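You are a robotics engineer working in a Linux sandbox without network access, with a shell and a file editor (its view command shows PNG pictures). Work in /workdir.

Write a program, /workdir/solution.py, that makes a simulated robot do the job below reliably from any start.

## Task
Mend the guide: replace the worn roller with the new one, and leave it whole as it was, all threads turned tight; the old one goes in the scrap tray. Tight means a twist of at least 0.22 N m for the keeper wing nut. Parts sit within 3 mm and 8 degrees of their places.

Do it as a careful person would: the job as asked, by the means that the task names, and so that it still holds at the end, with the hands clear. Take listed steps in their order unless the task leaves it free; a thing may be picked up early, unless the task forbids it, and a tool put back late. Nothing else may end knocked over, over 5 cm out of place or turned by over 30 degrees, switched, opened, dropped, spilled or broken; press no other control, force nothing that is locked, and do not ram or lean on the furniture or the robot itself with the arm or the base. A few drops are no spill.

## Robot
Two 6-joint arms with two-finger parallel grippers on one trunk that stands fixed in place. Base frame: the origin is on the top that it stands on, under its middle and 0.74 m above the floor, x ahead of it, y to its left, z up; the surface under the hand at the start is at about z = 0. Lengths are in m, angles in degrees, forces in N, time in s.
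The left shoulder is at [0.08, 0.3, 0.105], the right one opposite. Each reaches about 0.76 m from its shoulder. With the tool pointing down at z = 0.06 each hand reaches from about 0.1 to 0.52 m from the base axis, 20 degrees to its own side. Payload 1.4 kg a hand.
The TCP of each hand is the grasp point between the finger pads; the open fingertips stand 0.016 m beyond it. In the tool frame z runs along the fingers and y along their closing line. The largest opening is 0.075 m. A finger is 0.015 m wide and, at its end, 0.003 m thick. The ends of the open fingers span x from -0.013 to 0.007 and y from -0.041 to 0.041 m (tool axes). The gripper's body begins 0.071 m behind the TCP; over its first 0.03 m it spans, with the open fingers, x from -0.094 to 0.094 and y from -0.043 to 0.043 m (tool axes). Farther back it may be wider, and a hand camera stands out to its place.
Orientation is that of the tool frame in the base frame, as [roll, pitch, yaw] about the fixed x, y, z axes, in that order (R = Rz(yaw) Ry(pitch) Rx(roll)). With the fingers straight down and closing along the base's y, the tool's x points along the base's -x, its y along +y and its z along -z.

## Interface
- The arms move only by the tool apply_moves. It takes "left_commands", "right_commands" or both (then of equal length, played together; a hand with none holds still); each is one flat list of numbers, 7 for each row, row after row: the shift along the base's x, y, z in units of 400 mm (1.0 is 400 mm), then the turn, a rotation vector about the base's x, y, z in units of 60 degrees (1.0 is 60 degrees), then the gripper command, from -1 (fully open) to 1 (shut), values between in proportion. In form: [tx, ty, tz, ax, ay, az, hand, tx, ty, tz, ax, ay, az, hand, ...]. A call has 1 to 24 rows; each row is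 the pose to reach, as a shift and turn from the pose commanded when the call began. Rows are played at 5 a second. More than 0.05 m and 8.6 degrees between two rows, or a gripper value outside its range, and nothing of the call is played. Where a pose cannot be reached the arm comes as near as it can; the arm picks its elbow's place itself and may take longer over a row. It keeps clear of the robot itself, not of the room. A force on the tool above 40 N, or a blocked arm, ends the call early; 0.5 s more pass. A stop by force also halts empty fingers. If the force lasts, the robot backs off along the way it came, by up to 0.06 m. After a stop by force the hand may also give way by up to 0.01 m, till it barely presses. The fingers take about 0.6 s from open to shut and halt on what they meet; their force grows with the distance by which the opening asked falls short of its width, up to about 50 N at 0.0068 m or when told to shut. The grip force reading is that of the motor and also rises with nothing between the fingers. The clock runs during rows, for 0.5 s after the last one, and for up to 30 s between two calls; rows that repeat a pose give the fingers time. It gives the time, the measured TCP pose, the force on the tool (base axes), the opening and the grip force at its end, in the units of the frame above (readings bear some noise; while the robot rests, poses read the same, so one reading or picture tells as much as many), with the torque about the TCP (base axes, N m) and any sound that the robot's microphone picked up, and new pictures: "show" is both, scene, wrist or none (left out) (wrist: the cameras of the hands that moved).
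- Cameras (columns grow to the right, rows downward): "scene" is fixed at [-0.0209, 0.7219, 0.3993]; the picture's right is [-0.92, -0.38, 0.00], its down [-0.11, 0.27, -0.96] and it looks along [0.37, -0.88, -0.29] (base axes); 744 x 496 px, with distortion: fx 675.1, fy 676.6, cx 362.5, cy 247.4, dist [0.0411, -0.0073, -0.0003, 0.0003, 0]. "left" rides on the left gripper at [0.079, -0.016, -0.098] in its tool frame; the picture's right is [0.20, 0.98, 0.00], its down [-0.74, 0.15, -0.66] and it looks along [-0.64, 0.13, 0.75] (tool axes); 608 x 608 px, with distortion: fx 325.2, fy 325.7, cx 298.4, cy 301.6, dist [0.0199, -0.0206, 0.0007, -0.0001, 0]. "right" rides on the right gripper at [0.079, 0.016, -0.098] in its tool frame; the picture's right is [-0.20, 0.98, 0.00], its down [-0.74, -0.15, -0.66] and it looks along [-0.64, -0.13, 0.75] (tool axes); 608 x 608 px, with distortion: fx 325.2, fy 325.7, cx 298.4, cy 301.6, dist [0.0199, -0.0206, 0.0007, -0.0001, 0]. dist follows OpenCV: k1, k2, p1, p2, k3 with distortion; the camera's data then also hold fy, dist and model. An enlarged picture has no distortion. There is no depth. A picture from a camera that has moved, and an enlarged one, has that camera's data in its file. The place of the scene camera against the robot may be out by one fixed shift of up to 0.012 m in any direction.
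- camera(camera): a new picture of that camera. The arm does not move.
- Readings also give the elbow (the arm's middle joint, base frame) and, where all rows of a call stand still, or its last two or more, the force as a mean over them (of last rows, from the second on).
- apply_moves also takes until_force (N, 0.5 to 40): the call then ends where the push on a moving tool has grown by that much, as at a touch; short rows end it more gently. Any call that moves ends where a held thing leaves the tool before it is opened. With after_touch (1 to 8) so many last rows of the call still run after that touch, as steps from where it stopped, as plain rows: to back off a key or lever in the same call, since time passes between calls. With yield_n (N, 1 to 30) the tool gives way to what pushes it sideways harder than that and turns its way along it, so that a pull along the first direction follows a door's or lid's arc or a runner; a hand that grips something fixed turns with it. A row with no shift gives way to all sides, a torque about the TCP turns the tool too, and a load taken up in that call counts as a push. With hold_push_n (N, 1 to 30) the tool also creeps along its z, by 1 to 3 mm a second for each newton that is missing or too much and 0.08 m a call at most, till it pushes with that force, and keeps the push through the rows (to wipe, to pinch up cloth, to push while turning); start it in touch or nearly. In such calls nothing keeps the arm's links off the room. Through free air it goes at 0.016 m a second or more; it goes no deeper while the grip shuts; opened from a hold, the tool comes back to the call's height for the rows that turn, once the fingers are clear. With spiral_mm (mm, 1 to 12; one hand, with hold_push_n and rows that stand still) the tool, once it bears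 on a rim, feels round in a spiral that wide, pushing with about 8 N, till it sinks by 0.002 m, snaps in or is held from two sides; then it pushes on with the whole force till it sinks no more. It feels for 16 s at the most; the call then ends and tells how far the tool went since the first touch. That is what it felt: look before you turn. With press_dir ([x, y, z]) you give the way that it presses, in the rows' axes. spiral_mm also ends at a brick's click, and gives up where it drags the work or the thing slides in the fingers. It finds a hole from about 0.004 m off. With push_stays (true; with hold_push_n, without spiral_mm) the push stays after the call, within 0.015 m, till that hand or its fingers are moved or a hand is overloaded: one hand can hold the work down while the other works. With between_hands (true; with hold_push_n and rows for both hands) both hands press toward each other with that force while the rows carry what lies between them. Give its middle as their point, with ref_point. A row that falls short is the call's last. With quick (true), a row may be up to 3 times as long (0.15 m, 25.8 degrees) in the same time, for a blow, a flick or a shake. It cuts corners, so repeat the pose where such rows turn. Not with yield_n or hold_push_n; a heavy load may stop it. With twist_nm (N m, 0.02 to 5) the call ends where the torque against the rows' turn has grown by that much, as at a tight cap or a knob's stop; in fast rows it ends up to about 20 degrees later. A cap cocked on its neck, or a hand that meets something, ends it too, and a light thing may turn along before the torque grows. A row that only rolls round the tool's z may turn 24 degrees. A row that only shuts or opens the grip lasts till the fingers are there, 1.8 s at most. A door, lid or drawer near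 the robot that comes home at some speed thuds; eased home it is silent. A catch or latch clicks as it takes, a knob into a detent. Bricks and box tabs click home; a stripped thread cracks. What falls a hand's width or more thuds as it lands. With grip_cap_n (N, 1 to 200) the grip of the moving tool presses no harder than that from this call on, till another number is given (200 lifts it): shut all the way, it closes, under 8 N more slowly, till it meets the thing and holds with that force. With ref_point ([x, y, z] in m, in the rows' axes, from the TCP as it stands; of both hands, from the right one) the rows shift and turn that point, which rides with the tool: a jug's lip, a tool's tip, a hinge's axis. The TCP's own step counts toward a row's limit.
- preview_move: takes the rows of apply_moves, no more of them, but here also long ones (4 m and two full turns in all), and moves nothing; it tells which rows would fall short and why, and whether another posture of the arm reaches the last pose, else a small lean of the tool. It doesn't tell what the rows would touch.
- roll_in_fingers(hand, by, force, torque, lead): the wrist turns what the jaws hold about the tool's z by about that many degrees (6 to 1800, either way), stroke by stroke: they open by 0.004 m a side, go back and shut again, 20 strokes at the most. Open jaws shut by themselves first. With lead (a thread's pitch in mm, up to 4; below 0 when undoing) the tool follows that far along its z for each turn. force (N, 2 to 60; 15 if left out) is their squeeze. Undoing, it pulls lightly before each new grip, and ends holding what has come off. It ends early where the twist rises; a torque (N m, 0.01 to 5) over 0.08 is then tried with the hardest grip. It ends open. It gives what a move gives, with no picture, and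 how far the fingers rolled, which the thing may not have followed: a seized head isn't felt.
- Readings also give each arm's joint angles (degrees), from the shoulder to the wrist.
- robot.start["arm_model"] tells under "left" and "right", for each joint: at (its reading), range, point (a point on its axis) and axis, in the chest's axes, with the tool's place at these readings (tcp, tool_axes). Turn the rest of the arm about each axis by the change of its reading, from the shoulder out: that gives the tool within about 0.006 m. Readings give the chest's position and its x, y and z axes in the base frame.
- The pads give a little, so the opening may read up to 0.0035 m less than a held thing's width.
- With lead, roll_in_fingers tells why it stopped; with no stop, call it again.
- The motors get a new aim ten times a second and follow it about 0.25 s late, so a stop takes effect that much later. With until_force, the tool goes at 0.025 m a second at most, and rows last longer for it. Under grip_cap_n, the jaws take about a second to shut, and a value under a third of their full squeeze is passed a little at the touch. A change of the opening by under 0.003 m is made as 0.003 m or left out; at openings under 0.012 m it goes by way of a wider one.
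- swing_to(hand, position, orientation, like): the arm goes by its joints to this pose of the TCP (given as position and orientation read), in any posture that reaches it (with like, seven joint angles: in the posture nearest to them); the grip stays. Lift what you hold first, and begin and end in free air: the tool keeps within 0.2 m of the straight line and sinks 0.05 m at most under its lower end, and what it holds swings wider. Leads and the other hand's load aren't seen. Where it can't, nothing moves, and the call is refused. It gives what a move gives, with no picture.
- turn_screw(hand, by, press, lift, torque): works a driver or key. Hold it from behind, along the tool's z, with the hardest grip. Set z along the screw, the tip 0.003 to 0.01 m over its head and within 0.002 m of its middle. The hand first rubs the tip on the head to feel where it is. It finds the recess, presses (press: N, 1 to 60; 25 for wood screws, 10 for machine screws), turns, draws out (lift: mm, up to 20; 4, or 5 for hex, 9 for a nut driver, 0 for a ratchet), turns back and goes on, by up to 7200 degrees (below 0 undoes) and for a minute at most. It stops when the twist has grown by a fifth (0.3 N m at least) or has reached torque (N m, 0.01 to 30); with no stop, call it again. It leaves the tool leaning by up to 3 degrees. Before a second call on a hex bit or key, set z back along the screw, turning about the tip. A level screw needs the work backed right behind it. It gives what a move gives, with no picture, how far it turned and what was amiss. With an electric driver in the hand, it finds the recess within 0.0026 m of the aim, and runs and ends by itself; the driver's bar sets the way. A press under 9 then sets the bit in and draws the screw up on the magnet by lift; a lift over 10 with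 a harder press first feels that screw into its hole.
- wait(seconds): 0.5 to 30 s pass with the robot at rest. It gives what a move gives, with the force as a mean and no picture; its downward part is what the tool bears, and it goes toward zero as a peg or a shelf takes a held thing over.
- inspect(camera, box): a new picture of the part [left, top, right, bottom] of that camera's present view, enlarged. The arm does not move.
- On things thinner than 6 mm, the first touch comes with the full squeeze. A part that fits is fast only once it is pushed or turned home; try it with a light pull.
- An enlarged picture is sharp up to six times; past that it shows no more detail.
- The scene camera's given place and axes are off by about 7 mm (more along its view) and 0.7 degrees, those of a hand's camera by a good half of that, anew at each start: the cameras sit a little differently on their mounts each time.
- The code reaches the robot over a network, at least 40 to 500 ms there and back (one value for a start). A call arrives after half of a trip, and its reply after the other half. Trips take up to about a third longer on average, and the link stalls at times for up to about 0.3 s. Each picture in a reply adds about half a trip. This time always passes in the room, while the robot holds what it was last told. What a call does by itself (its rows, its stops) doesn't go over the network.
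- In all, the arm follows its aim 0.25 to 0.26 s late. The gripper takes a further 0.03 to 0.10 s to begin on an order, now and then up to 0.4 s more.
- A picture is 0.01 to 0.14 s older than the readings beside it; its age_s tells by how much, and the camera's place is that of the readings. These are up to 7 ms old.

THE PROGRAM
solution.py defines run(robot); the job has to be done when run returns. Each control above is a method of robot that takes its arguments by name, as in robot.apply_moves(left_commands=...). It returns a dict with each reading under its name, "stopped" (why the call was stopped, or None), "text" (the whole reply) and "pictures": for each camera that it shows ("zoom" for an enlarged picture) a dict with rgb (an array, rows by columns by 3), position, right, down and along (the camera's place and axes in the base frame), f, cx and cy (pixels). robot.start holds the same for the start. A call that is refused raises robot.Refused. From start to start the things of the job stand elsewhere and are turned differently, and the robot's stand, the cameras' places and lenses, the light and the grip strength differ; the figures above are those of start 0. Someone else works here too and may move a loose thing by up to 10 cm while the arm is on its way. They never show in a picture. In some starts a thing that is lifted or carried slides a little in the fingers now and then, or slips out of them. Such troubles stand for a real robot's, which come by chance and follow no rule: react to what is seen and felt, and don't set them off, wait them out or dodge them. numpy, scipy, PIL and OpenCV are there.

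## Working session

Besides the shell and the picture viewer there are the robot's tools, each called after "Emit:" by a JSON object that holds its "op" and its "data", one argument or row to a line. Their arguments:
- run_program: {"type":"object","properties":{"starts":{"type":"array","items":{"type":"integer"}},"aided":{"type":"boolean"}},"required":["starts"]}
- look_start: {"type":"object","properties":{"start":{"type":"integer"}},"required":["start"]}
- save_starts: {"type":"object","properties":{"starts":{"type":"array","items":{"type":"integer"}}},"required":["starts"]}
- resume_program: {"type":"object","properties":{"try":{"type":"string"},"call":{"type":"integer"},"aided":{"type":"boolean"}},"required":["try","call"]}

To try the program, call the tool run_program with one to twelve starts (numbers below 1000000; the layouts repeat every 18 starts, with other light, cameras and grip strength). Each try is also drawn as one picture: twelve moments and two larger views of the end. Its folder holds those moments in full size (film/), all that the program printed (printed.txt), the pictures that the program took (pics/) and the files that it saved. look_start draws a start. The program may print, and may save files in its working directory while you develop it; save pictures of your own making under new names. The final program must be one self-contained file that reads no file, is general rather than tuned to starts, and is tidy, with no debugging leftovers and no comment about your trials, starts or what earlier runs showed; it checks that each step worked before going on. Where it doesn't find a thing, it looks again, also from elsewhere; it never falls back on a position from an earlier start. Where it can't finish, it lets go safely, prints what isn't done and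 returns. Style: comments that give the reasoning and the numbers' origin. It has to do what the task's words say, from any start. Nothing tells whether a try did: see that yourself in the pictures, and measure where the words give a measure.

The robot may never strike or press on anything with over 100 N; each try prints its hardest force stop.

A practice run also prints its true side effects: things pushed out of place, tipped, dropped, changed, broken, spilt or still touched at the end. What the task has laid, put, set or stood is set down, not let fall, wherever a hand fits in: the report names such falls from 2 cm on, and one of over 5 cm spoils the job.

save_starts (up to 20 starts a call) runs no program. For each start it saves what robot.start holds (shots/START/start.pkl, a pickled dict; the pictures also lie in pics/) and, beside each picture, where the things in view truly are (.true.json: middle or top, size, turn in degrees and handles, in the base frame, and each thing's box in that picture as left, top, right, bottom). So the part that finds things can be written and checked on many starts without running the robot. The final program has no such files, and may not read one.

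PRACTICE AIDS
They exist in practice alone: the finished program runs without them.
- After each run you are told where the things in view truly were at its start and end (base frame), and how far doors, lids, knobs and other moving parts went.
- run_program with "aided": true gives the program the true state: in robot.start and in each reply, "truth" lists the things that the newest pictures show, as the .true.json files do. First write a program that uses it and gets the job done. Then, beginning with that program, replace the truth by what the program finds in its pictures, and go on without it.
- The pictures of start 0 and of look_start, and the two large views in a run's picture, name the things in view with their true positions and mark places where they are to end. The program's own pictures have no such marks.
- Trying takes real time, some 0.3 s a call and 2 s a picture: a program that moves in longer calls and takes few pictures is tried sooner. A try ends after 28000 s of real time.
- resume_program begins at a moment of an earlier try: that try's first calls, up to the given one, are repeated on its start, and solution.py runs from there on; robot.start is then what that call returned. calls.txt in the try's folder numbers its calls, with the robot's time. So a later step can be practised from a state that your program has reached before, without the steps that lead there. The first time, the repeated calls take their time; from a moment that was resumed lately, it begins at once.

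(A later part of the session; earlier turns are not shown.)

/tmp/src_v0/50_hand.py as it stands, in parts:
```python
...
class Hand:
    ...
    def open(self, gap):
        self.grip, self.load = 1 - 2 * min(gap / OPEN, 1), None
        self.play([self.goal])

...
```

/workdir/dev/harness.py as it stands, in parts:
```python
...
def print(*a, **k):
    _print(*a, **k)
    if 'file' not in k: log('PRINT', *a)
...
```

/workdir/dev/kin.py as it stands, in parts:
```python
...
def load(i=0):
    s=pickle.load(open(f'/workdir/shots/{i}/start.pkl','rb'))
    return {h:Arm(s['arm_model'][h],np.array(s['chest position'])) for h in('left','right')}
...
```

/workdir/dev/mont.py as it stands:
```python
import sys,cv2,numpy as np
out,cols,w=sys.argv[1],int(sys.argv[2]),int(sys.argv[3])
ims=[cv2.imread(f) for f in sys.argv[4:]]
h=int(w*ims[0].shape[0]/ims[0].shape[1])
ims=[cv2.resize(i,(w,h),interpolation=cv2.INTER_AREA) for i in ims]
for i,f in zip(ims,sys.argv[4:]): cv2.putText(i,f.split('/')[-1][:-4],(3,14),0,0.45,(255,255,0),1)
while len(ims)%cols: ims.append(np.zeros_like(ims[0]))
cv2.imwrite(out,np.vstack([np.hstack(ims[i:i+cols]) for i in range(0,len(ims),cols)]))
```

```bash
cd /workdir; grep -v "so far" runs/018_start18/log.txt | awk '/#250 /,/#265/' | cut -c1-170 | sed 's/stopped in row \([0-9]*\) .*/stop row \1/' | head -40; echo ......; grep -v "so far" runs/018_start18/log.txt | awk '/#938 /,/=== 3/' | cut -c1-170 | sed 's/stopped in row \([0-9]*\) .*/stop row \1/' | head -70
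```

```text
turn rows 9 yaw 15.0 lag [0.0 0.0 0.0 | 0.0 0.0 0.0] #250 t 609 F [1.0, 2.0, -0.4] M [-0.03, -0.03, -0.02] gap 15.4 gf 0 
COMES_OFF #250 t609 wing nut (-0.3 -40.8 128.7 yaw 53.6 tilt 168.3)
  comes_off tip [17.9 -49.9 119.9] miss [1.9 0.0 -1.7 | -0.2 0.1 0.8] #251 t 612 F [-0.3, -0.1, -0.8] M [-0.01, -0.02, 0.01] gap 15.4 gf 0
  comes_off tip [19.1 -49.0 115.1] miss [3.1 0.9 0.6 | -0.5 -0.2 0.9] #252 t 613 F [0.4, -1.4, -0.6] M [0.02, 0.01, 0.02] gap 15.4 gf 0
-> False
PRINT Noticed that a wing nut does not come off.
RECOVER #252 t613
  recover rows 1 yaw 15.8 lag [2.6 -5.7 0.7 | -1.5 -0.4 0.0] #253 t 615 F [-1.2, -0.2, -1.7] M [-0.03, -0.01, -0.03] gap 29.4 gf 0 
  slide tip [21.5 -54.5 138.0] miss [-0.3 0.6 3.6 | -0.5 -0.1 0.5] #254 t 617 F [-1.7, -0.1, -0.7] M [-0.03, 0.02, 0.01] gap 29.5 gf 0
APPROACH #254 t617 wing nut 0
  settle tip [2.3 -45.2 137.7] miss [1.9 -0.9 -0.7 | -0.4 0.3 0.5] #256 t 623 F [-0.3, 0.2, 1.4] M [-0.02, -0.01, 0.02] gap 62.5 gf 0 sag [-0.4  0.1 -0.6  0.2 -0.3  0.3]
  fit guide #258 0.67 v0.1 moved [0.2 -1.3 0.1 | -0.1 -0.1 0.1]
  fit nut #258 0.84 v1.0 moved [0.3 0.1 0.1 | 0.1 0.4 0.2] (0.3 -43.9 108.0 yaw 54.7 tilt 0.4) true mid [-0.8 -43.9 118.0] yaw 55 tilt 0 err [1.1 -0.1 1.0]
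  slide tip [2.5 -44.0 114.4] miss [2.5 0.0 1.9 | -0.5 -0.1 0.7] #259 t 627 F [0.7, -1.7, 0.2] M [0.02, 0.0, 0.02] gap 62.5 gf 0
settle tip [1.7 -45.0 112.3] miss [1.7 -1.0 -0.2 | -0.3 0.0 0.8] #260 t 632 F [-0.1, 0.2, -0.4] M [-0.01, 0.0, 0.01] gap 62.5 gf 0 sag [-0.3  0.  -0.6  0.3 -0.2  0.3]
fit guide #262 0.58 v0.1 moved [0.3 0.4 0.4 | -0.0 0.0 0.2]
fit nut #262 0.81 v1.0 moved [0.1 0.1 -0.2 | -0.1 -0.0 -0.2] (0.1 -43.9 107.8 yaw 54.5 tilt 0.1) true mid [-0.8 -43.9 118.0] yaw 55 tilt 0 err [0.8 0.0 0.8]
   ! call 263 stop row 9
turn rows 9 yaw 13.4 lag [0.0 0.0 0.0 | 0.0 0.0 0.0] #263 t 635 F [1.2, 0.9, 1.2] M [0.0, 0.06, -0.01] gap 15.0 gf 0 
COMES_OFF #263 t635 wing nut (1.7 -43.9 127.9 yaw 55.3 tilt 167.8)
  comes_off tip [17.2 -49.6 119.5] miss [0.6 0.2 -0.4 | -0.1 -0.0 0.5] #264 t 638 F [0.0, 1.4, -0.4] M [0.01, 0.04, -0.01] gap 15.0 gf 0
  comes_off tip [19.0 -50.0 113.6] miss [2.4 -0.2 0.7 | -0.5 -0.5 0.4] #265 t 639 F [0.3, 1.1, -0.6] M [0.0, -0.03, 0.0] gap 15.0 gf 0
......
turn rows 9 yaw 15.9 lag [0.0 0.0 0.0 | 0.0 0.0 0.0] #938 t 2204 F [2.1, 0.2, 0.5] M [-0.01, -0.01, -0.05] gap 15.6 gf 0 
COMES_OFF #938 t2204 wing nut (0.8 -41.6 129.1 yaw 54.5 tilt 168.1)
  comes_off tip [17.7 -51.0 119.0] miss [1.0 -0.0 -1.5 | -0.1 -0.1 0.1] #939 t 2206 F [0.7, -1.3, -0.1] M [0.04, -0.02, 0.05] gap 15.8 gf 0
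  comes_off tip [18.8 -51.1 114.9] miss [2.1 -0.2 1.4 | -0.5 -0.8 0.1] #940 t 2208 F [0.2, -0.2, -0.4] M [0.04, 0.01, 0.03] gap 15.8 gf 0
-> False
settle tip [24.2 -70.4 119.0] miss [24.2 -26.4 6.8 | -6.2 -5.3 0.6] #941 t 2212 F [1.9, -2.9, -0.5] M [-0.03, -0.04, -0.05] gap 61.1 gf 0 sag [-0.  -0.  -0.4  0.1 -0.2 -0
settle tip [24.1 -69.9 118.7] miss [24.1 -25.9 6.5 | -5.7 -5.6 0.5] #942 t 2215 F [3.2, -5.3, -2.1] M [-0.06, -0.06, -0.06] gap 61.1 gf 0 sag [-0.   0.1 -0.   2.   0.2 -0
settle tip [23.7 -69.9 118.6] miss [23.7 -25.9 6.4 | -5.8 -5.4 0.0] #943 t 2218 F [3.4, -4.2, 0.1] M [-0.04, -0.05, -0.08] gap 61.1 gf 0 sag [-0.1  0.1  0.3  2.   0.3 -0.
settle tip [23.8 -69.8 118.6] miss [23.8 -25.8 6.4 | -5.9 -5.5 -0.0] #944 t 2221 F [2.8, -5.1, 0.9] M [0.03, -0.01, -0.02] gap 61.1 gf 0 sag [-0.2  0.2  0.6  2.   0.5 -1.
fit guide #946 0.62 v0.1 moved [-2.0 1.4 0.7 | 0.1 -0.1 0.0]
fit nut #946 0.84 v0.9 moved [-0.0 -0.4 0.1 | 0.4 0.9 38.6] (-0.0 -44.4 107.8 yaw 54.5 tilt 1.0) true mid [-0.8 -43.9 118.0] yaw 55 tilt 0 err [0.9 -0.5 0.8]
settle tip [-5.3 -32.3 103.9] miss [-5.3 11.7 -8.4 | 2.9 1.5 -0.7] #947 t 2227 F [0.1, 0.3, -0.8] M [0.0, 0.0, 0.02] gap 61.6 gf 0 sag [-0.2  0.3  0.8  2.   0.8 -1.2]
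settle tip [-1.7 -39.9 114.0] miss [-1.7 4.1 1.7 | 0.8 0.3 -0.5] #948 t 2230 F [0.0, -0.4, 0.8] M [0.03, 0.0, -0.05] gap 61.6 gf 0 sag [-0.1  0.1 -0.   1.1  0.2 -0.6]
settle tip [-1.1 -40.8 109.8] miss [-1.1 3.2 -2.5 | 1.0 0.7 -0.4] #949 t 2234 F [1.4, -1.4, 0.8] M [0.01, 0.02, -0.02] gap 61.6 gf 0 sag [-0.1  0.1  0.   0.9  0.1 -0.5]
settle tip [-2.1 -39.5 111.2] miss [-2.1 4.5 -1.1 | 0.7 0.4 -0.3] #950 t 2237 F [0.4, 0.5, -1.1] M [0.02, 0.04, -0.02] gap 61.6 gf 0 sag [-0.1 -0.   0.1  0.7  0.1 -0.4]
   ! call 951 stop row 9
turn rows 9 yaw 14.4 lag [0.0 0.0 0.0 | 0.0 0.0 0.0] #951 t 2240 F [-0.8, 0.1, 0.5] M [0.02, 0.0, 0.02] gap 15.3 gf 0 
COMES_OFF #951 t2240 wing nut (-1.0 -38.4 127.0 yaw 54.4 tilt 168.4)
  comes_off tip [-18.4 -39.9 118.7] miss [-0.4 2.0 -1.9 | 0.6 0.3 -1.2] #952 t 2243 F [-0.8, 1.4, -0.4] M [-0.02, 0.0, -0.03] gap 15.1 gf 0
  comes_off tip [-20.2 -38.3 111.8] miss [-2.2 3.6 -1.7 | 0.6 0.7 -1.4] #953 t 2244 F [-0.3, 0.2, -1.1] M [0.01, 0.0, 0.0] gap 15.1 gf 0
-> False
settle tip [-0.5 -41.7 108.9] miss [-0.5 2.3 -3.5 | 0.6 0.7 -1.1] #954 t 2250 F [0.6, -1.3, 0.5] M [-0.02, 0.01, -0.04] gap 61.6 gf 0 sag [-0.1  0.  -0.1  0.6  0.1 -0.3]
settle tip [0.4 -41.9 110.0] miss [0.4 2.1 -2.3 | 0.4 0.4 -0.9] #955 t 2253 F [0.5, -0.8, 0.3] M [0.0, 0.0, -0.01] gap 61.6 gf 0 sag [-0.  -0.1 -0.1  0.4  0.1 -0.1]
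settle tip [-0.8 -40.4 112.5] miss [-0.8 3.6 0.2 | 0.2 0.3 -0.7] #956 t 2256 F [-0.7, 0.3, -1.2] M [0.03, 0.0, 0.0] gap 61.6 gf 0 sag [ 0.  -0.1 -0.1  0.3  0.1  0.2]
settle tip [0.5 -42.2 111.3] miss [0.5 1.8 -1.0 | 0.3 0.2 -0.4] #957 t 2259 F [-0.6, 0.8, -0.3] M [0.04, -0.03, -0.01] gap 61.6 gf 0 sag [ 0.1 -0.1 -0.2  0.3  0.1  0.4]
fit guide #959 0.57 v0.1 moved [-0.0 0.8 -0.3 | 0.0 -0.2 0.1]
fit nut #959 0.84 v1.0 moved [-0.3 -0.1 0.5 | -0.1 -0.2 43.1] (-0.3 -44.1 108.3 yaw 97.5 tilt 0.2) true mid [-0.8 -43.9 118.0] yaw 98 tilt 0 err [0.4 -0.2 1.3]
settle tip [-1.5 -43.5 113.3] miss [-1.5 0.5 0.6 | -0.1 0.0 -0.8] #960 t 2264 F [-1.3, 1.5, -1.1] M [-0.01, -0.01, 0.0] gap 61.6 gf 0 sag [ 0.1 -0.1 -0.2  0.2  0.1  0.5]
turn rows 7 yaw 42.1 lag [-1.4 -3.0 4.7 | -0.8 -0.4 -5.0] #961 t 2267 F [-1.7, 1.7, -0.7] M [-0.03, 0.04, -0.04] gap 18.0 gf 14 
COMES_OFF #961 t2267 wing nut (-1.7 -41.9 129.1 yaw 96.7 tilt 167.9)
  comes_off tip [-0.2 -44.0 122.2] miss [-0.2 -0.0 -2.3 | -0.4 -0.5 -0.7] #962 t 2270 F [-1.2, 0.9, -1.7] M [-0.02, -0.01, 0.02] gap 18.0 gf 14
-> True
unscrew rows 1 yaw 46.4 lag [0.4 0.2 -0.0 | 0.1 -0.1 -0.0] #963 t 2271 F [0.2, 0.7, -0.3] M [0.0, 0.0, 0.03] gap 17.5 gf 49 
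LIFT #963 t2271 left wing nut
  slide tip [1.8 -44.6 125.5] miss [1.6 -0.8 -3.1 | -0.1 -0.4 -0.5] #964 t 2273 F [0.1, -0.8, -0.6] M [-0.04, -0.03, 0.01] gap 17.5 gf 49
TAKE #964 t2273 left wing nut
SET_DOWN #964 t2273 left (-15.0 270.0 10.0 yaw 9.7 tilt 0.0)
  settle tip [-14.3 270.5 31.5] miss [0.5 0.4 -0.2 | 0.2 0.2 -0.2] #966 t 2280 F [0.9, 0.5, -0.3] M [0.02, 0.04, 0.03] gap 17.5 gf 48 sag [ 0.1 -0.  -0.2  0.2  0.1  0.6]
  fit nut #967 0.86 v0.9 moved [3.4 1.0 0.5 | -0.7 -0.1 4.9] (-11.7 271.9 26.2 yaw 14.4 tilt 0.5) true mid [-12.2 272.3 39.0] yaw -165 tilt 1 err [0.6 -0.3 -1.8]
  slide tip [-17.8 270.4 13.1] miss [0.5 1.1 4.0 | 0.2 -0.4 0.2] #968 t 2284 F [-2.0, 0.3, 4.3] M [0.03, 0.0, 0.01] gap 17.5 gf 48
  LET_GO #968 t2284 left 0.0309
    let_go rows 1 yaw 9.2 lag [0.0 0.3 0.1 | -0.0 -0.0 0.0] #969 t 2285 F [-1.6, -0.8, 0.8] M [0.0, 0.01, 0.0] gap 17.5 gf 48 
    slide tip [-18.7 271.3 40.7] miss [-0.9 0.6 -3.4 | -0.1 0.5 -0.2] #970 t 2288 F [-0.3, 0.7, -0.9] M [-0.01, -0.01, -0.03] gap 31.5 gf 0
  fit nut #971 0.82 v1.0 moved [-0.7 1.2 -1.4 | 0.5 0.9 0.3] (-15.2 272.4 8.6 yaw 10.0 tilt 1.1) true mid [-15.2 273.4 21.0] yaw -170 tilt 0 err [0.3 -1.1 -1.4]
play_steps rows 1 yaw 9.0 lag [-0.7 0.6 -3.4 | -0.1 0.4 -0.2] #972 t 2289 F [0.6, 0.0, -0.6] M [0.04, 0.0, 0.03] gap 31.5 gf 0 
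=== 3 take off the collar #972 t2289 real 6078
```

```bash
cd /workdir; ls runs/018_start18/o1[5-7]*nut*; sed -n '160,175p' runs/018_start18/calls.txt | cut -c1-250; python3 dev/mont.py /tmp/m.png 3 450 runs/018_start18/o159_nut* runs/018_start18/o165_nut* runs/018_start18/o173_nut*
```

```text
runs/018_start18/o152_nut_72.jpg
runs/018_start18/o159_nut_74.jpg
runs/018_start18/o165_nut_76.jpg
runs/018_start18/o173_nut_78.jpg
160 391.7 s apply_moves
161 393.5 s apply_moves
162 395.1 s apply_moves
163 401.1 s apply_moves
164 401.2 s camera
165 401.3 s inspect
166 405.2 s apply_moves
167 407.6 s apply_moves
168 409.1 s apply_moves
169 414.4 s apply_moves
170 417.6 s apply_moves
171 420.8 s apply_moves
172 420.9 s camera
173 421.0 s inspect
174 424.8 s apply_moves
175 427.2 s apply_moves
```

```bash
cd /workdir; grep -v "so far" runs/018_start18/log.txt | awk '/=== 11 /,/=== 13 /' | cut -c1-200 | head -70
```

```text
=== 11 put on the collar #1156 t2740 real 6757
TAKE #1156 t2740 left collar
  PICK #1156 t2740 left collar
    settle tip [65.2 268.5 30.3] miss [3.1 -1.4 1.7 | 0.0 -0.8 -0.1] #1158 t 2748 F [-0.2, 0.3, -0.6] M [0.02, 0.0, 0.0] gap 36.3 gf 0 sag [ 0.2 -0.5 -0.5 -0.1 -0.   1. ]
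    settle tip [65.4 269.4 32.7] miss [3.3 -0.5 4.1 | 0.0 -0.8 -0.1] #1159 t 2752 F [0.1, 0.4, -0.4] M [-0.01, 0.02, -0.01] gap 36.3 gf 0 sag [ 0.1 -0.4 -0.5 -0.  -0.   1. ]
    settle tip [64.5 269.4 31.0] miss [2.5 -0.5 2.4 | 0.0 -0.8 -0.1] #1160 t 2755 F [0.0, 0.3, -0.4] M [-0.01, 0.01, 0.02] gap 36.3 gf 0 sag [ 0.1 -0.4 -0.4 -0.   0.   1. ]
    settle tip [63.8 269.3 29.3] miss [1.7 -0.6 0.7 | 0.0 -0.3 -0.1] #1161 t 2758 F [0.8, -0.2, -0.2] M [0.0, 0.02, 0.02] gap 36.3 gf 0 sag [ 0.1 -0.3 -0.4  0.   0.   1. ]
    fit collar #1162 0.68 v1.0 moved [0.9 0.6 0.9 | -0.1 -0.2 1.9] (62.9 270.5 9.4 yaw 8.8 tilt 0.6) true mid [61.7 270.1 14.0] yaw -83 tilt 0 err [1.2 0.4 -0.6]
    slide tip [66.8 270.8 18.2] miss [3.8 0.3 5.8 | 0.1 -1.0 -0.1] #1163 t 2761 F [0.4, 0.5, -0.1] M [0.0, 0.04, 0.01] gap 36.3 gf 0
    pick tip [65.9 270.8 15.1] miss [2.9 0.3 2.8 | 0.0 -0.7 -0.1] #1164 t 2764 F [-1.0, -0.9, 0.5] M [-0.02, 0.01, 0.0] gap 36.3 gf 0
    pick tip [64.8 270.5 13.9] miss [1.9 0.0 1.6 | 0.1 -0.5 -0.1] #1165 t 2767 F [0.2, -0.6, 0.2] M [-0.01, -0.01, 0.01] gap 36.3 gf 0
    pick rows 0 yaw 7.0 lag [1.7 -0.1 1.5 | 0.1 -0.5 -0.1] #1166 t 2768 F [1.0, 0.2, -0.1] M [-0.01, 0.0, 0.03] gap 21.7 gf 50 
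    LIFT #1166 t2768 left collar
THREAD_ON #1166 t2768 left (0.0 -44.0 92.0 yaw -0.0 tilt 0.0)
  settle tip [1.2 -44.8 125.0] miss [-0.6 -0.8 -1.5 | 0.1 -0.1 -0.0] #1168 t 2776 F [-0.2, 0.4, -1.6] M [0.0, 0.0, 0.04] gap 21.7 gf 51 sag [ 0.1 -0.3 -0.4  0.1  0.   1. ]
  fit guide #1170 0.73 v0.1 moved [-0.3 -0.4 0.3 | -0.4 0.2 0.3]
  fit collar #1170 0.72 v0.9 moved [-0.2 0.2 -0.1 | -0.0 0.1 0.0] (-1.2 -44.0 120.2 yaw -0.3 tilt 0.5) true mid [-1.8 -43.9 124.0] yaw -90 tilt 1 err [0.6 -0.1 0.2]
  settle tip [2.7 -44.7 122.6] miss [0.7 -0.5 1.0 | -0.3 -0.3 -0.2] #1171 t 2780 F [0.7, -0.9, -1.0] M [0.04, -0.02, -0.03] gap 21.7 gf 50 sag [ 0.  -0.3 -0.4  0.2 -0.   0.9]
  settle tip [2.2 -43.7 124.5] miss [0.1 0.5 2.9 | -0.2 -0.3 -0.0] #1172 t 2784 F [0.3, -1.2, -0.1] M [0.04, 0.0, 0.03] gap 21.7 gf 50 sag [ 0.  -0.3 -0.5  0.2 -0.   1. ]
  settle tip [2.5 -44.7 122.8] miss [0.5 -0.5 1.2 | -0.2 -0.3 -0.1] #1173 t 2787 F [0.6, 0.3, 0.5] M [0.03, -0.02, 0.01] gap 21.7 gf 50 sag [ 0.  -0.2 -0.4  0.2 -0.   1. ]
  settle tip [2.4 -44.0 121.7] miss [0.4 0.2 0.1 | -0.1 -0.2 -0.2] #1174 t 2790 F [-0.3, 0.7, -0.7] M [0.02, 0.02, 0.02] gap 21.7 gf 50 sag [ 0.  -0.2 -0.4  0.2 -0.   1. ]
  PASS_LEDGE #1174 t2790 left (-2.4 -44.2 132.8 yaw 180.0 tilt 157.4) (-2.4 -44.2 127.8 yaw 180.0 tilt 157.4)
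    slide tip [2.3 -43.9 114.4] miss [0.3 0.3 1.7 | -0.4 -0.3 -0.2] #1175 t 2792 F [-0.4, -0.4, -0.6] M [0.02, -0.02, 0.02] gap 21.7 gf 50
  -> True
  slide tip [3.1 -44.3 97.1] miss [1.0 -0.1 3.4 | -0.5 -0.3 -0.0] #1176 t 2795 F [-1.0, 0.8, 0.5] M [0.0, -0.01, 0.01] gap 21.7 gf 50
LET_GO #1176 t2795 left 0.028
  let_go rows 1 yaw -0.0 lag [0.1 0.1 0.1 | -0.0 0.0 -0.0] #1177 t 2796 F [0.1, 0.3, -0.2] M [0.06, 0.02, 0.02] gap 21.7 gf 50 
  slide tip [4.0 -44.0 125.8] miss [0.8 0.2 0.6 | -0.3 -0.2 -0.1] #1178 t 2798 F [-1.3, 0.9, -1.4] M [0.01, 0.0, -0.01] gap 35.7 gf 0
fit guide #1180 0.68 v0.2 moved [0.1 -0.0 -0.5 | -0.1 0.1 0.1]
fit collar #1180 0.78 v0.9 moved [0.6 -0.1 0.4 | -0.1 0.4 -0.0] (0.6 -44.1 92.4 yaw -0.0 tilt 0.4) true mid [0.2 -43.9 96.0] yaw -90 tilt 0 err [0.4 -0.2 0.4]
play_steps rows 1 yaw -0.2 lag [0.8 0.1 0.8 | -0.4 -0.3 -0.2] #1181 t 2801 F [0.3, 0.0, -1.2] M [-0.02, -0.04, 0.01] gap 35.7 gf 0 
=== 12 put on the collar #1181 t2801 real 6830
TAKE #1181 t2801 left collar
  PICK #1181 t2801 left collar
    settle tip [62.1 196.0 29.4] miss [0.8 0.1 0.4 | -0.0 0.2 0.1] #1183 t 2808 F [1.5, -0.3, 0.8] M [0.0, 0.04, 0.06] gap 35.7 gf 0 sag [ 0.  -0.1 -0.5  0.3 -0.   1. ]
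    fit collar #1184 0.71 v1.0 moved [0.9 1.2 0.9 | -0.2 -0.3 0.1] (62.1 197.1 9.8 yaw -5.7 tilt 0.5) true mid [61.4 196.0 14.0] yaw -100 tilt 0 err [0.7 1.0 -0.2]
    slide tip [64.8 196.8 16.6] miss [2.6 -0.3 3.9 | -0.3 -0.6 -0.0] #1185 t 2811 F [0.1, -0.6, 0.2] M [-0.04, -0.01, 0.02] gap 35.7 gf 0
    pick tip [62.6 196.6 13.0] miss [0.4 -0.5 0.2 | -0.1 -0.1 -0.0] #1186 t 2814 F [0.3, 0.2, 0.3] M [0.01, 0.02, 0.01] gap 35.7 gf 0
    pick rows 0 yaw -5.6 lag [0.5 -0.6 0.3 | -0.1 -0.1 -0.0] #1187 t 2815 F [-0.5, -0.4, -0.2] M [0.01, 0.0, 0.02] gap 21.6 gf 50 
    LIFT #1187 t2815 left collar
THREAD_ON #1187 t2815 left (0.0 44.0 92.0 yaw 0.0 tilt 0.0)
  settle tip [1.9 44.2 126.1] miss [1.3 0.2 0.8 | -0.1 -0.2 0.2] #1189 t 2822 F [0.1, 0.2, -0.6] M [-0.02, 0.02, -0.02] gap 21.6 gf 50 sag [ 0.1 -0.2 -0.4  0.2 -0.   1. ]
  fit guide #1191 0.68 v0.1 moved [0.8 -0.6 -0.0 | -0.2 0.2 0.3]
  fit collar #1191 0.69 v0.9 moved [0.1 0.2 -0.4 | 0.1 0.1 0.0] (0.3 45.0 122.8 yaw -0.1 tilt 0.3) true mid [0.8 45.1 127.0] yaw -94 tilt 1 err [-0.5 -0.1 -0.2]
  settle tip [1.1 42.9 121.2] miss [0.5 -0.9 0.5 | 0.0 -0.0 -0.1] #1192 t 2826 F [0.5, -0.5, 0.0] M [0.02, -0.01, 0.03] gap 21.6 gf 50 sag [ 0.1 -0.2 -0.4  0.3 -0.1  1. ]
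  PASS_LEDGE #1192 t2826 left (-3.8 43.9 131.9 yaw -180.0 tilt 157.8) (-3.8 43.9 126.9 yaw -180.0 tilt 157.8)
    slide tip [1.2 43.5 113.7] miss [0.7 -0.3 2.0 | -0.1 -0.2 -0.1] #1193 t 2828 F [0.7, -0.6, 1.2] M [0.02, 0.01, -0.05] gap 21.6 gf 50
  -> True
  slide tip [1.5 43.9 95.9] miss [0.9 0.1 3.2 | -0.2 -0.3 -0.3] #1194 t 2831 F [0.2, -1.6, 1.8] M [0.04, 0.06, -0.03] gap 21.6 gf 50
LET_GO #1194 t2831 left 0.028
  let_go rows 1 yaw -0.3 lag [0.4 0.5 0.0 | -0.0 0.0 0.1] #1195 t 2832 F [-1.2, 0.2, 0.3] M [-0.02, -0.02, 0.0] gap 21.6 gf 50 
  slide tip [2.0 43.8 123.2] miss [0.1 -0.5 -0.7 | -0.1 -0.1 -0.1] #1196 t 2835 F [0.1, -0.1, 0.1] M [-0.01, 0.01, 0.0] gap 35.5 gf 0
fit guide #1198 0.68 v0.2 moved [0.9 0.8 -0.2 | -0.1 0.3 0.2]
fit collar #1198 0.78 v0.9 moved [0.5 0.0 0.3 | 0.1 0.4 -0.0] (0.5 44.0 92.3 yaw -0.0 tilt 0.4) true mid [0.8 44.1 96.0] yaw -95 tilt 0 err [-0.2 -0.1 0.3]
play_steps rows 1 yaw -0.6 lag [0.2 -0.5 -0.6 | -0.1 -0.1 -0.1] #1199 t 2837 F [0.3, -0.7, -0.5] M [-0.01, 0.02, -0.01] gap 35.5 gf 0 
=== 13 screw on and tighten a wing nut #1199 t2837 real 6885
```

```bash
cd /workdir; grep -v "so far" runs/018_start35/log.txt | awk '/=== 8 /,/PRINT/' | cut -c1-200 | head -60
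```

```text
=== 8 put on the new roller #306 t877 real 1852
TAKE #306 t877 left new roller
  PICK #306 t877 left new roller
    WITHDRAW #306 t877
      settle tip [-35.1 -368.7 165.5] miss [0.4 -0.5 0.2 | 0.0 -0.0 -0.2] #307 t 882 F [0.1, 1.1, 0.8] M [0.01, 0.03, 0.03] gap 59.9 gf 0 sag [-0.1 -0.  -0.1  0.1  0.1  0.1]
    settle tip [-186.4 -186.7 65.3] miss [-1.1 1.0 -2.9 | 0.3 0.0 0.1] #309 t 891 F [-0.7, 1.0, -0.7] M [0.0, 0.02, 0.03] gap 67.8 gf 0 sag [-0.1 -0.1 -0.3  0.1 -0.1 -0.1]
    settle tip [-184.6 -189.3 68.8] miss [0.7 -1.6 0.5 | -0.2 -0.0 -0.2] #310 t 895 F [0.6, 0.9, -0.5] M [0.0, 0.04, -0.07] gap 67.8 gf 0 sag [-0.1 -0.1 -0.4  0.1 -0.1 -0.2]
    fit roller #311 0.72 v1.0 moved [-3.7 -5.1 6.0 | -0.7 -0.7 -1.6] (-180.3 -192.5 13.3 yaw -74.2 tilt 21.2) true mid [-187.0 -188.0 29.0] yaw -63 tilt 21 err [-1.2 -4.3 4.8]
    slide tip [-192.0 -192.7 37.3] miss [-2.7 -0.4 0.7 | -0.1 1.0 -0.3] #312 t 899 F [-0.5, -1.0, 0.8] M [0.02, 0.05, 0.0] gap 67.8 gf 1
    pick tip [-191.3 -192.7 37.2] miss [-2.0 -0.4 0.6 | 0.3 0.4 -0.4] #313 t 902 F [-0.7, -1.9, 1.1] M [0.03, 0.01, 0.0] gap 67.8 gf 0
    pick tip [-191.6 -193.5 35.7] miss [-2.3 -1.2 -1.0 | 0.2 0.5 -0.5] #314 t 906 F [-0.2, -1.2, -0.3] M [0.06, 0.03, 0.01] gap 67.8 gf 0
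    pick rows 0 yaw -72.6 lag [-9.1 -3.0 -1.0 | -0.0 1.3 -1.3] #315 t 908 F [-2.0, -1.2, 0.2] M [0.02, 0.03, -0.04] gap 46.9 gf 50 
    LIFT #315 t908 left new roller
THREAD_ON #315 t908 left (0.0 44.0 30.0 yaw -29.8 tilt 0.0)
  settle tip [1.8 44.2 150.0] miss [1.4 0.4 0.9 | 0.1 -0.1 -0.0] #317 t 917 F [0.5, -0.9, -1.1] M [-0.03, -0.03, -0.02] gap 46.5 gf 48 sag [-0.1 -0.1 -0.3  0.2 -0.1 -0.1]
  fit guide #319 0.67 v0.2 moved [0.1 -0.6 0.5 | 0.2 0.2 -0.1]
  fit roller #319 0.30 v0.8 moved [0.5 0.4 6.0 | -2.7 12.4 0.0] (1.9 45.6 128.4 yaw -30.4 tilt 12.6) true mid [3.0 39.0 143.0] yaw -34 tilt 70 err [3.6 7.6 6.8]
  fit roller #319 0.30 v0.9 moved [-10.6 4.7 13.0 | 8.9 22.7 0.0] (-9.1 50.0 135.3 yaw -30.5 tilt 24.4) true mid [3.0 39.0 143.0] yaw -34 tilt 70 err [-3.7 7.6 12.4]
  settle tip [0.0 45.1 145.9] miss [-0.4 1.3 1.8 | 0.0 -0.4 0.0] #320 t 923 F [-0.5, -0.4, -0.8] M [0.02, 0.0, 0.01] gap 46.5 gf 48 sag [-0.1 -0.2 -0.2  0.1 -0.1 -0.1]
  settle tip [0.8 43.9 145.4] miss [0.4 0.1 1.3 | 0.0 -0.3 0.2] #321 t 926 F [0.5, 0.7, -0.8] M [0.0, 0.04, -0.03] gap 46.5 gf 48 sag [-0.1 -0.1 -0.3  0.2 -0.1 -0.1]
  settle tip [0.5 45.2 145.3] miss [0.1 1.3 1.3 | 0.1 -0.6 0.2] #322 t 930 F [-1.4, 0.4, -1.4] M [-0.01, -0.04, -0.01] gap 46.5 gf 48 sag [-0.1 -0.  -0.3  0.2 -0.2 -0.1]
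  settle tip [-0.3 44.0 145.7] miss [-0.7 0.1 1.6 | 0.2 -0.3 -0.1] #323 t 934 F [-0.9, 0.6, -1.0] M [0.01, -0.02, -0.04] gap 46.5 gf 48 sag [-0.1  0.1 -0.4  0.3 -0.3 -0.1]
  PASS_LEDGE #323 t934 left (-3.2 46.4 155.3 yaw 150.2 tilt 157.9) (-3.2 46.4 150.3 yaw 150.2 tilt 157.9)
    slide tip [-0.5 44.0 145.1] miss [-0.9 0.2 10.1 | -0.3 -1.1 -0.0] #324 t 936 F [-0.5, 1.2, 3.7] M [0.07, 0.06, -0.02] gap 46.5 gf 47
    pass_ledge tip [0.6 44.1 144.7] miss [0.3 0.3 9.6 | -0.7 -1.2 -0.0] #325 t 942 F [-1.9, 1.0, 2.6] M [0.02, 0.05, 0.0] gap 46.5 gf 48
  -> False
  slide tip [-0.1 43.2 148.6] miss [-0.5 -0.6 -0.5 | 0.0 0.0 0.0] #326 t 945 F [-1.6, 0.4, -1.6] M [0.02, -0.02, 0.01] gap 46.5 gf 48
  settle tip [-0.1 43.1 147.7] miss [-0.5 -0.7 -1.4 | 0.0 0.3 -0.0] #327 t 948 F [-0.1, -0.1, -1.0] M [0.01, 0.0, 0.03] gap 46.5 gf 48 sag [-0.1  0.1 -0.4  0.3 -0.4 -0.1]
  fit guide #329 0.66 v0.3 moved [0.7 0.7 0.1 | 0.2 0.2 0.1]
  fit roller #329 0.29 v0.8 moved [2.1 0.2 7.3 | -3.2 9.6 0.0] (1.2 43.2 128.0 yaw -30.4 tilt 10.4) true mid [0.0 37.0 141.0] yaw -35 tilt 70 err [5.0 7.4 8.7]
  fit roller #329 0.30 v0.9 moved [-6.4 -7.9 0.1 | -1.0 31.3 0.0] (-7.4 35.1 120.8 yaw -34.2 tilt 31.6) true mid [0.0 37.0 141.0] yaw -35 tilt 70 err [4.2 -1.5 -1.5]
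  settle tip [-0.9 43.6 146.3] miss [-1.3 -0.2 2.2 | -0.0 0.0 0.1] #330 t 955 F [-0.8, 0.7, -1.4] M [0.01, 0.01, 0.0] gap 46.5 gf 48 sag [-0.1  0.1 -0.4  0.3 -0.3 -0.1]
  settle tip [0.8 43.2 145.2] miss [0.4 -0.6 1.2 | -0.0 -0.2 -0.2] #331 t 958 F [-1.3, 0.8, -0.3] M [0.02, -0.04, -0.01] gap 46.5 gf 47 sag [-0.2  0.1 -0.4  0.2 -0.3 -0.2]
  settle tip [1.5 42.4 145.2] miss [1.1 -1.4 1.1 | -0.1 -0.3 -0.1] #332 t 962 F [0.9, -0.1, 0.6] M [0.04, 0.0, -0.01] gap 46.5 gf 48 sag [-0.2  0.1 -0.3  0.2 -0.4 -0.1]
  settle tip [2.0 44.2 144.9] miss [1.7 0.3 0.8 | -0.1 -0.4 0.1] #333 t 966 F [-0.6, 0.6, 0.2] M [0.0, 0.02, -0.02] gap 46.5 gf 48 sag [-0.2  0.1 -0.3  0.2 -0.4 -0.1]
  PASS_LEDGE #333 t966 left (-3.2 46.4 155.3 yaw 150.2 tilt 157.9) (-3.2 46.4 150.3 yaw 150.2 tilt 157.9)
    slide tip [1.4 43.6 144.6] miss [1.0 -0.2 9.5 | -0.6 -1.2 -0.0] #334 t 968 F [0.0, 1.2, 2.7] M [0.06, 0.03, -0.01] gap 46.5 gf 47
    pass_ledge tip [1.9 44.5 144.4] miss [1.6 0.7 9.3 | -0.8 -1.4 0.2] #335 t 974 F [-1.2, -0.5, 1.6] M [0.03, 0.02, 0.03] gap 46.5 gf 48
  -> False
  slide tip [0.1 43.8 146.8] miss [-0.3 -0.1 -2.3 | -0.1 0.3 0.0] #336 t 977 F [-1.4, 1.1, -2.3] M [0.02, 0.0, 0.0] gap 46.5 gf 48
  settle tip [-0.4 44.9 147.8] miss [-0.8 1.1 -1.3 | 0.2 0.6 -0.0] #337 t 980 F [1.0, 0.2, -0.1] M [0.01, 0.01, 0.01] gap 46.5 gf 48 sag [-0.2  0.2 -0.3  0.2 -0.4 -0.1]
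  fit guide #339 0.66 v0.2 moved [-0.1 -0.3 0.1 | 0.1 0.1 -0.0]
  fit roller #339 0.25 v0.8 moved [2.3 0.4 6.6 | -2.0 10.1 0.0] (1.5 46.2 127.1 yaw -30.3 tilt 10.8) true mid [1.0 40.0 141.0] yaw -34 tilt 70 err [4.6 6.9 7.7]
  fit roller #339 0.36 v1.0 moved [-3.9 -9.0 -1.1 | -1.0 30.3 0.0] (-4.7 36.8 119.4 yaw -33.8 tilt 30.9) true mid [1.0 40.0 141.0] yaw -34 tilt 70 err [5.6 -2.9 -2.7]
  settle tip [0.3 45.0 145.2] miss [-0.1 1.2 1.2 | 0.0 -0.1 0.2] #340 t 986 F [0.0, 0.8, -1.3] M [0.02, 0.01, 0.0] gap 46.5 gf 48 sag [-0.2  0.1 -0.2  0.2 -0.4 -0.1]
  settle tip [0.8 43.6 145.2] miss [0.4 -0.2 1.1 | 0.1 0.0 -0.0] #341 t 990 F [0.0, 0.4, -0.5] M [0.03, 0.0, -0.04] gap 46.5 gf 48 sag [-0.1  0.1 -0.2  0.1 -0.4 -0.1]
  settle tip [0.1 43.9 145.4] miss [-0.3 0.1 1.3 | 0.0 -0.2 0.0] #342 t 993 F [-0.3, 0.3, -0.8] M [0.02, -0.02, 0.0] gap 46.5 gf 48 sag [-0.1  0.1 -0.1  0.  -0.4 -0.1]
  settle tip [0.4 44.0 145.4] miss [-0.0 0.2 1.4 | -0.0 0.1 -0.0] #343 t 997 F [-0.4, 0.1, -0.7] M [0.05, -0.01, 0.01] gap 46.5 gf 47 sag [-0.2  0.1 -0.1  0.  -0.4 -0.1]
  PASS_LEDGE #343 t997 left (-3.2 46.4 155.3 yaw 150.2 tilt 157.9) (-3.2 46.4 150.3 yaw 150.2 tilt 157.9)
    slide tip [-0.0 44.4 144.8] miss [-0.4 0.5 9.7 | -0.7 -1.3 0.1] #344 t 1000 F [-1.7, 0.7, 2.6] M [0.01, -0.04, 0.01] gap 46.5 gf 48
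    pass_ledge tip [0.1 43.9 144.5] miss [-0.3 0.0 9.4 | -1.1 -1.4 -0.2] #345 t 1005 F [-0.4, -0.5, 1.9] M [-0.01, 0.05, 0.02] gap 46.5 gf 47
  -> False
  slide tip [1.3 44.6 148.0] miss [0.9 0.8 -1.1 | -0.2 0.1 0.1] #346 t 1008 F [1.0, -0.4, -0.7] M [0.04, -0.03, 0.01] gap 46.5 gf 47
  settle tip [-0.6 45.3 145.8] miss [-1.0 1.5 -3.3 | 0.1 0.4 0.0] #347 t 1012 F [0.6, 0.9, -1.1] M [-0.03, -0.02, -0.02] gap 46.5 gf 47 sag [-0.2  0.1 -0.  -0.1 -0.4 -0.1]
  settle tip [0.2 43.5 148.3] miss [-0.2 -0.3 -0.8 | -0.1 0.3 -0.0] #348 t 1016 F [2.1, -0.2, 0.1] M [0.0, -0.01, -0.01] gap 46.5 gf 47 sag [-0.1  0.1 -0.2  0.  -0.4 -0.1]
  fit guide #350 0.66 v0.3 moved [-0.2 -0.4 -0.2 | 0.1 0.1 -0.0]
  fit roller #350 0.27 v0.8 moved [2.0 0.7 7.5 | -1.8 9.1 0.0] (1.8 45.1 128.6 yaw -30.2 tilt 9.6) true mid [1.0 39.0 142.0] yaw -34 tilt 71 err [4.4 6.8 8.3]
  fit roller #350 0.35 v1.0 moved [-5.1 -7.7 -0.3 | -0.6 30.1 -0.0] (-5.4 36.6 120.9 yaw -33.6 tilt 30.4) true mid [1.0 39.0 142.0] yaw -34 tilt 71 err [4.7 -2.1 -2.2]
  settle tip [0.4 44.7 145.3] miss [0.0 0.9 1.2 | -0.1 -0.2 -0.2] #351 t 1022 F [-0.4, -0.5, -0.1] M [0.02, 0.0, -0.04] gap 46.5 gf 48 sag [-0.1  0.1 -0.1 -0.  -0.3 -0.1]
  settle tip [1.6 43.6 144.8] miss [1.2 -0.2 0.7 | 0.0 -0.3 0.1] #352 t 1025 F [-0.3, -0.4, 0.5] M [0.03, 0.02, 0.02] gap 46.5 gf 47 sag [-0.1  0.1 -0.2 -0.  -0.3 -0. ]
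```

```bash
cd /workdir; python3 - <<'E'
import pickle,numpy as np
R=pickle.load(open('runs/018_start18/record.pkl','rb'))
last=None
for r in R:
    if r['n']<1195: continue
    t=r['truth']; t=t['things'] if isinstance(t,dict) else t
    c=sorted((tuple(x['centre']),x['tilt']) for x in t if x['name']=='spacer collar')
    if c!=last: print(r['n'],r['name'],c)
    last=c
E
grep -v "so far" runs/018_start18/log.txt | awk '/=== 13 /,/#1215/' | cut -c1-200 | head -30;  grep -v "so far" runs/018_start18/log.txt | awk '/=== 14 /,/APPROACH/' | cut -c1-200 | head -40
```

```text
1198 guide [((0.339, 0.12, 0.096), 0), ((0.34, 0.032, 0.096), 0)]
1327 guide [((0.243, 0.071, 0.021), 90), ((0.34, 0.032, 0.096), 0)]
=== 13 screw on and tighten a wing nut #1199 t2837 real 6885
TAKE #1199 t2837 left wing nut
  PICK #1199 t2837 left wing nut
    settle tip [-15.2 272.0 43.8] miss [-0.1 -0.3 0.9 | -0.1 -0.5 -0.1] #1201 t 2844 F [-1.4, 0.2, -0.8] M [-0.02, -0.01, -0.02] gap 31.6 gf 0 sag [ 0.1 -0.2 -0.3  0.2 -0.1  1. ]
    fit nut #1202 0.82 v1.0 moved [-0.3 1.5 1.0 | -0.3 -0.4 -0.1] (-15.4 273.9 9.7 yaw 9.9 tilt 0.6) true mid [-15.2 273.4 21.0] yaw -170 tilt 0 err [-0.1 0.4 -0.3]
    slide tip [-12.6 273.0 17.0] miss [2.7 -0.8 2.8 | -0.0 -0.5 0.0] #1203 t 2847 F [-0.4, -0.3, 0.1] M [-0.01, -0.03, 0.0] gap 31.6 gf 0
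    pick tip [-13.8 273.7 15.8] miss [1.6 -0.1 1.6 | 0.0 -0.2 -0.0] #1204 t 2850 F [1.1, 0.3, -0.1] M [0.02, 0.02, -0.01] gap 31.6 gf 0
    pick tip [-14.2 275.1 15.3] miss [1.1 1.2 1.1 | -0.0 -0.2 -0.0] #1205 t 2853 F [0.2, 1.0, -0.6] M [0.0, 0.03, -0.01] gap 31.6 gf 0
    pick rows 0 yaw 9.8 lag [1.2 0.8 1.1 | -0.1 -0.3 -0.1] #1206 t 2854 F [0.7, 1.1, -0.4] M [0.01, -0.03, -0.01] gap 17.5 gf 50 
    LIFT #1206 t2854 left wing nut
THREAD_ON #1206 t2854 left (0.0 -44.0 107.7 yaw -45.4 tilt 0.0)
  settle tip [0.8 -44.9 125.7] miss [-0.1 0.1 -1.9 | 0.1 0.4 -0.0] #1208 t 2862 F [0.8, -0.9, 0.0] M [0.04, 0.04, 0.02] gap 17.5 gf 50 sag [ 0.1 -0.1 -0.4  0.3 -0.   1. ]
  fit guide #1210 0.62 v0.2 moved [-1.1 0.5 0.4 | -0.1 0.3 0.4]
  fit nut #1210 0.83 v0.9 moved [0.4 -0.1 0.4 | 0.1 -0.1 0.0] (0.6 -44.1 120.0 yaw -45.6 tilt 0.4) true mid [0.2 -43.9 131.0] yaw 135 tilt 0 err [0.4 -0.2 0.0]
  settle tip [0.3 -43.6 121.8] miss [-0.3 1.3 -0.4 | 0.0 -0.0 0.0] #1211 t 2867 F [1.2, -1.3, -0.6] M [-0.02, 0.03, 0.02] gap 17.5 gf 50 sag [ 0.1 -0.2 -0.4  0.3  0.   1. ]
  settle tip [0.6 -45.3 124.7] miss [0.1 -0.4 2.5 | -0.1 -0.1 -0.0] #1212 t 2870 F [0.3, -0.8, -0.7] M [-0.02, 0.05, 0.0] gap 17.5 gf 50 sag [ 0.1 -0.1 -0.5  0.3  0.   1.1]
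  settle tip [0.3 -44.0 123.3] miss [-0.3 0.9 1.1 | -0.1 -0.1 -0.1] #1213 t 2873 F [0.6, -1.0, -0.4] M [-0.02, 0.0, -0.02] gap 17.5 gf 50 sag [ 0.1 -0.1 -0.4  0.2  0.   1.1]
  settle tip [0.4 -45.2 123.5] miss [-0.2 -0.3 1.3 | -0.1 -0.2 0.1] #1214 t 2876 F [0.3, 0.0, 0.2] M [0.03, 0.04, -0.02] gap 17.5 gf 50 sag [ 0.1 -0.1 -0.4  0.2  0.1  1.1]
  PASS_LEDGE #1214 t2876 left (-2.5 -41.7 133.4 yaw 134.6 tilt 157.8) (-2.5 -41.7 128.4 yaw 134.6 tilt 157.8)
    slide tip [0.6 -45.1 112.8] miss [0.0 -0.2 -0.4 | -0.1 0.1 0.1] #1215 t 2879 F [-0.2, -1.2, -0.1] M [0.14, -0.03, 0.01] gap 17.5 gf 50
=== 14 screw on and tighten a wing nut #1328 t3088 real 7474
TAKE #1328 t3088 left wing nut
  PICK #1328 t3088 left wing nut
    settle tip [-14.8 195.7 44.6] miss [-0.1 -1.3 0.7 | -0.4 -0.4 -0.2] #1330 t 3097 F [-0.9, 0.5, -0.6] M [0.02, -0.02, -0.01] gap 31.6 gf 0 sag [ 0.1 -0.1 -0.2  0.  -0.2  1.1]
    fit nut #1331 0.81 v1.0 moved [3.2 -1.0 -0.5 | -0.4 0.3 -0.3] (-11.5 196.0 9.3 yaw -6.9 tilt 0.6) true mid [-15.0 197.0 21.0] yaw -7 tilt 0 err [3.6 -1.1 -0.7]
    slide tip [-10.2 195.1 16.2] miss [1.3 -0.8 2.4 | -0.3 -0.5 0.1] #1332 t 3100 F [0.3, 0.2, 0.7] M [0.01, 0.04, -0.02] gap 31.6 gf 0
    pick tip [-10.7 195.1 14.7] miss [0.8 -0.9 0.9 | -0.3 -0.1 -0.0] #1333 t 3103 F [1.5, -0.6, 0.2] M [0.04, 0.02, -0.06] gap 31.6 gf 0
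    pick rows 0 yaw -6.9 lag [0.7 -1.0 0.9 | -0.3 -0.1 -0.0] #1334 t 3104 F [-0.4, 0.1, 0.5] M [0.03, -0.02, 0.04] gap 17.5 gf 51 
    LIFT #1334 t3104 left wing nut
THREAD_ON #1334 t3104 left (0.0 44.0 107.7 yaw -34.5 tilt 0.0)
  settle tip [0.8 42.6 128.3] miss [0.1 -0.9 0.9 | -0.2 0.1 0.2] #1336 t 3111 F [0.4, -1.1, -0.9] M [0.0, 0.01, 0.07] gap 17.5 gf 50 sag [ 0.1  0.  -0.2  0.1 -0.2  1.1]
  fit guide #1338 0.63 v0.2 moved [0.7 -1.1 -0.5 | 0.1 0.3 -0.2]
  fit nut #1338 0.84 v0.9 moved [0.1 0.1 0.2 | -0.2 0.1 0.2] (-1.3 44.7 123.6 yaw -34.0 tilt 0.3) true mid [-2.0 45.0 134.0] yaw -34 tilt 0 err [0.7 -0.2 0.6]
  settle tip [1.2 43.0 122.2] miss [0.5 -0.4 -0.1 | -0.3 0.1 -0.1] #1339 t 3115 F [0.0, 0.3, 0.0] M [0.0, 0.0, -0.01] gap 17.5 gf 50 sag [ 0.1  0.  -0.2  0.  -0.2  1. ]
  PASS_LEDGE #1339 t3115 left (-3.0 45.8 133.5 yaw 145.3 tilt 157.8) (-3.0 45.8 128.5 yaw 145.3 tilt 157.8)
    slide tip [1.0 43.6 114.1] miss [0.4 0.2 0.8 | -0.2 -0.1 -0.1] #1340 t 3118 F [1.1, -0.1, -0.3] M [-0.02, 0.0, -0.02] gap 17.5 gf 50
  -> True
  slide tip [1.2 43.4 112.9] miss [0.6 0.0 2.9 | -0.4 -0.5 -0.3] #1341 t 3120 F [-0.6, 0.6, -0.6] M [0.0, 0.03, -0.02] gap 17.5 gf 50
LET_GO #1341 t3120 left 0.022
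  let_go rows 1 yaw -34.8 lag [0.3 0.8 -0.1 | -0.1 0.0 0.2] #1342 t 3120 F [0.2, -0.9, -1.8] M [0.04, 0.03, 0.0] gap 17.5 gf 49 
  slide tip [1.7 43.8 132.8] miss [0.2 -0.3 -2.0 | -0.0 0.1 0.1] #1343 t 3123 F [-0.1, 0.4, -0.2] M [0.0, 0.0, 0.01] gap 31.5 gf 0
APPROACH #1343 t3123 wing nut 0
```

```bash
cd /workdir; ls runs/018_start35/ | head -5; ls runs/018_start35/o31[0-9]*; ls runs/018_start35/pics | sed -n '1,4p'; python3 dev/mont.py /tmp/m.png 3 500 runs/018_start35/o311_* runs/018_start35/o319_guide* $(ls runs/018_start35/pics/*318*.png)
```

```text
calls.txt
ck01.pkl
ck02.pkl
ck03.pkl
ck04.pkl
runs/018_start35/o311_roller_127.jpg
runs/018_start35/o319_guide_128.jpg
runs/018_start35/o319_roller_129.jpg
runs/018_start35/o319_roller_130.jpg
000_left.json
000_left.png
000_right.json
000_right.pngls: cannot access 'runs/018_start35/pics/*318*.png': No such file or directory
```

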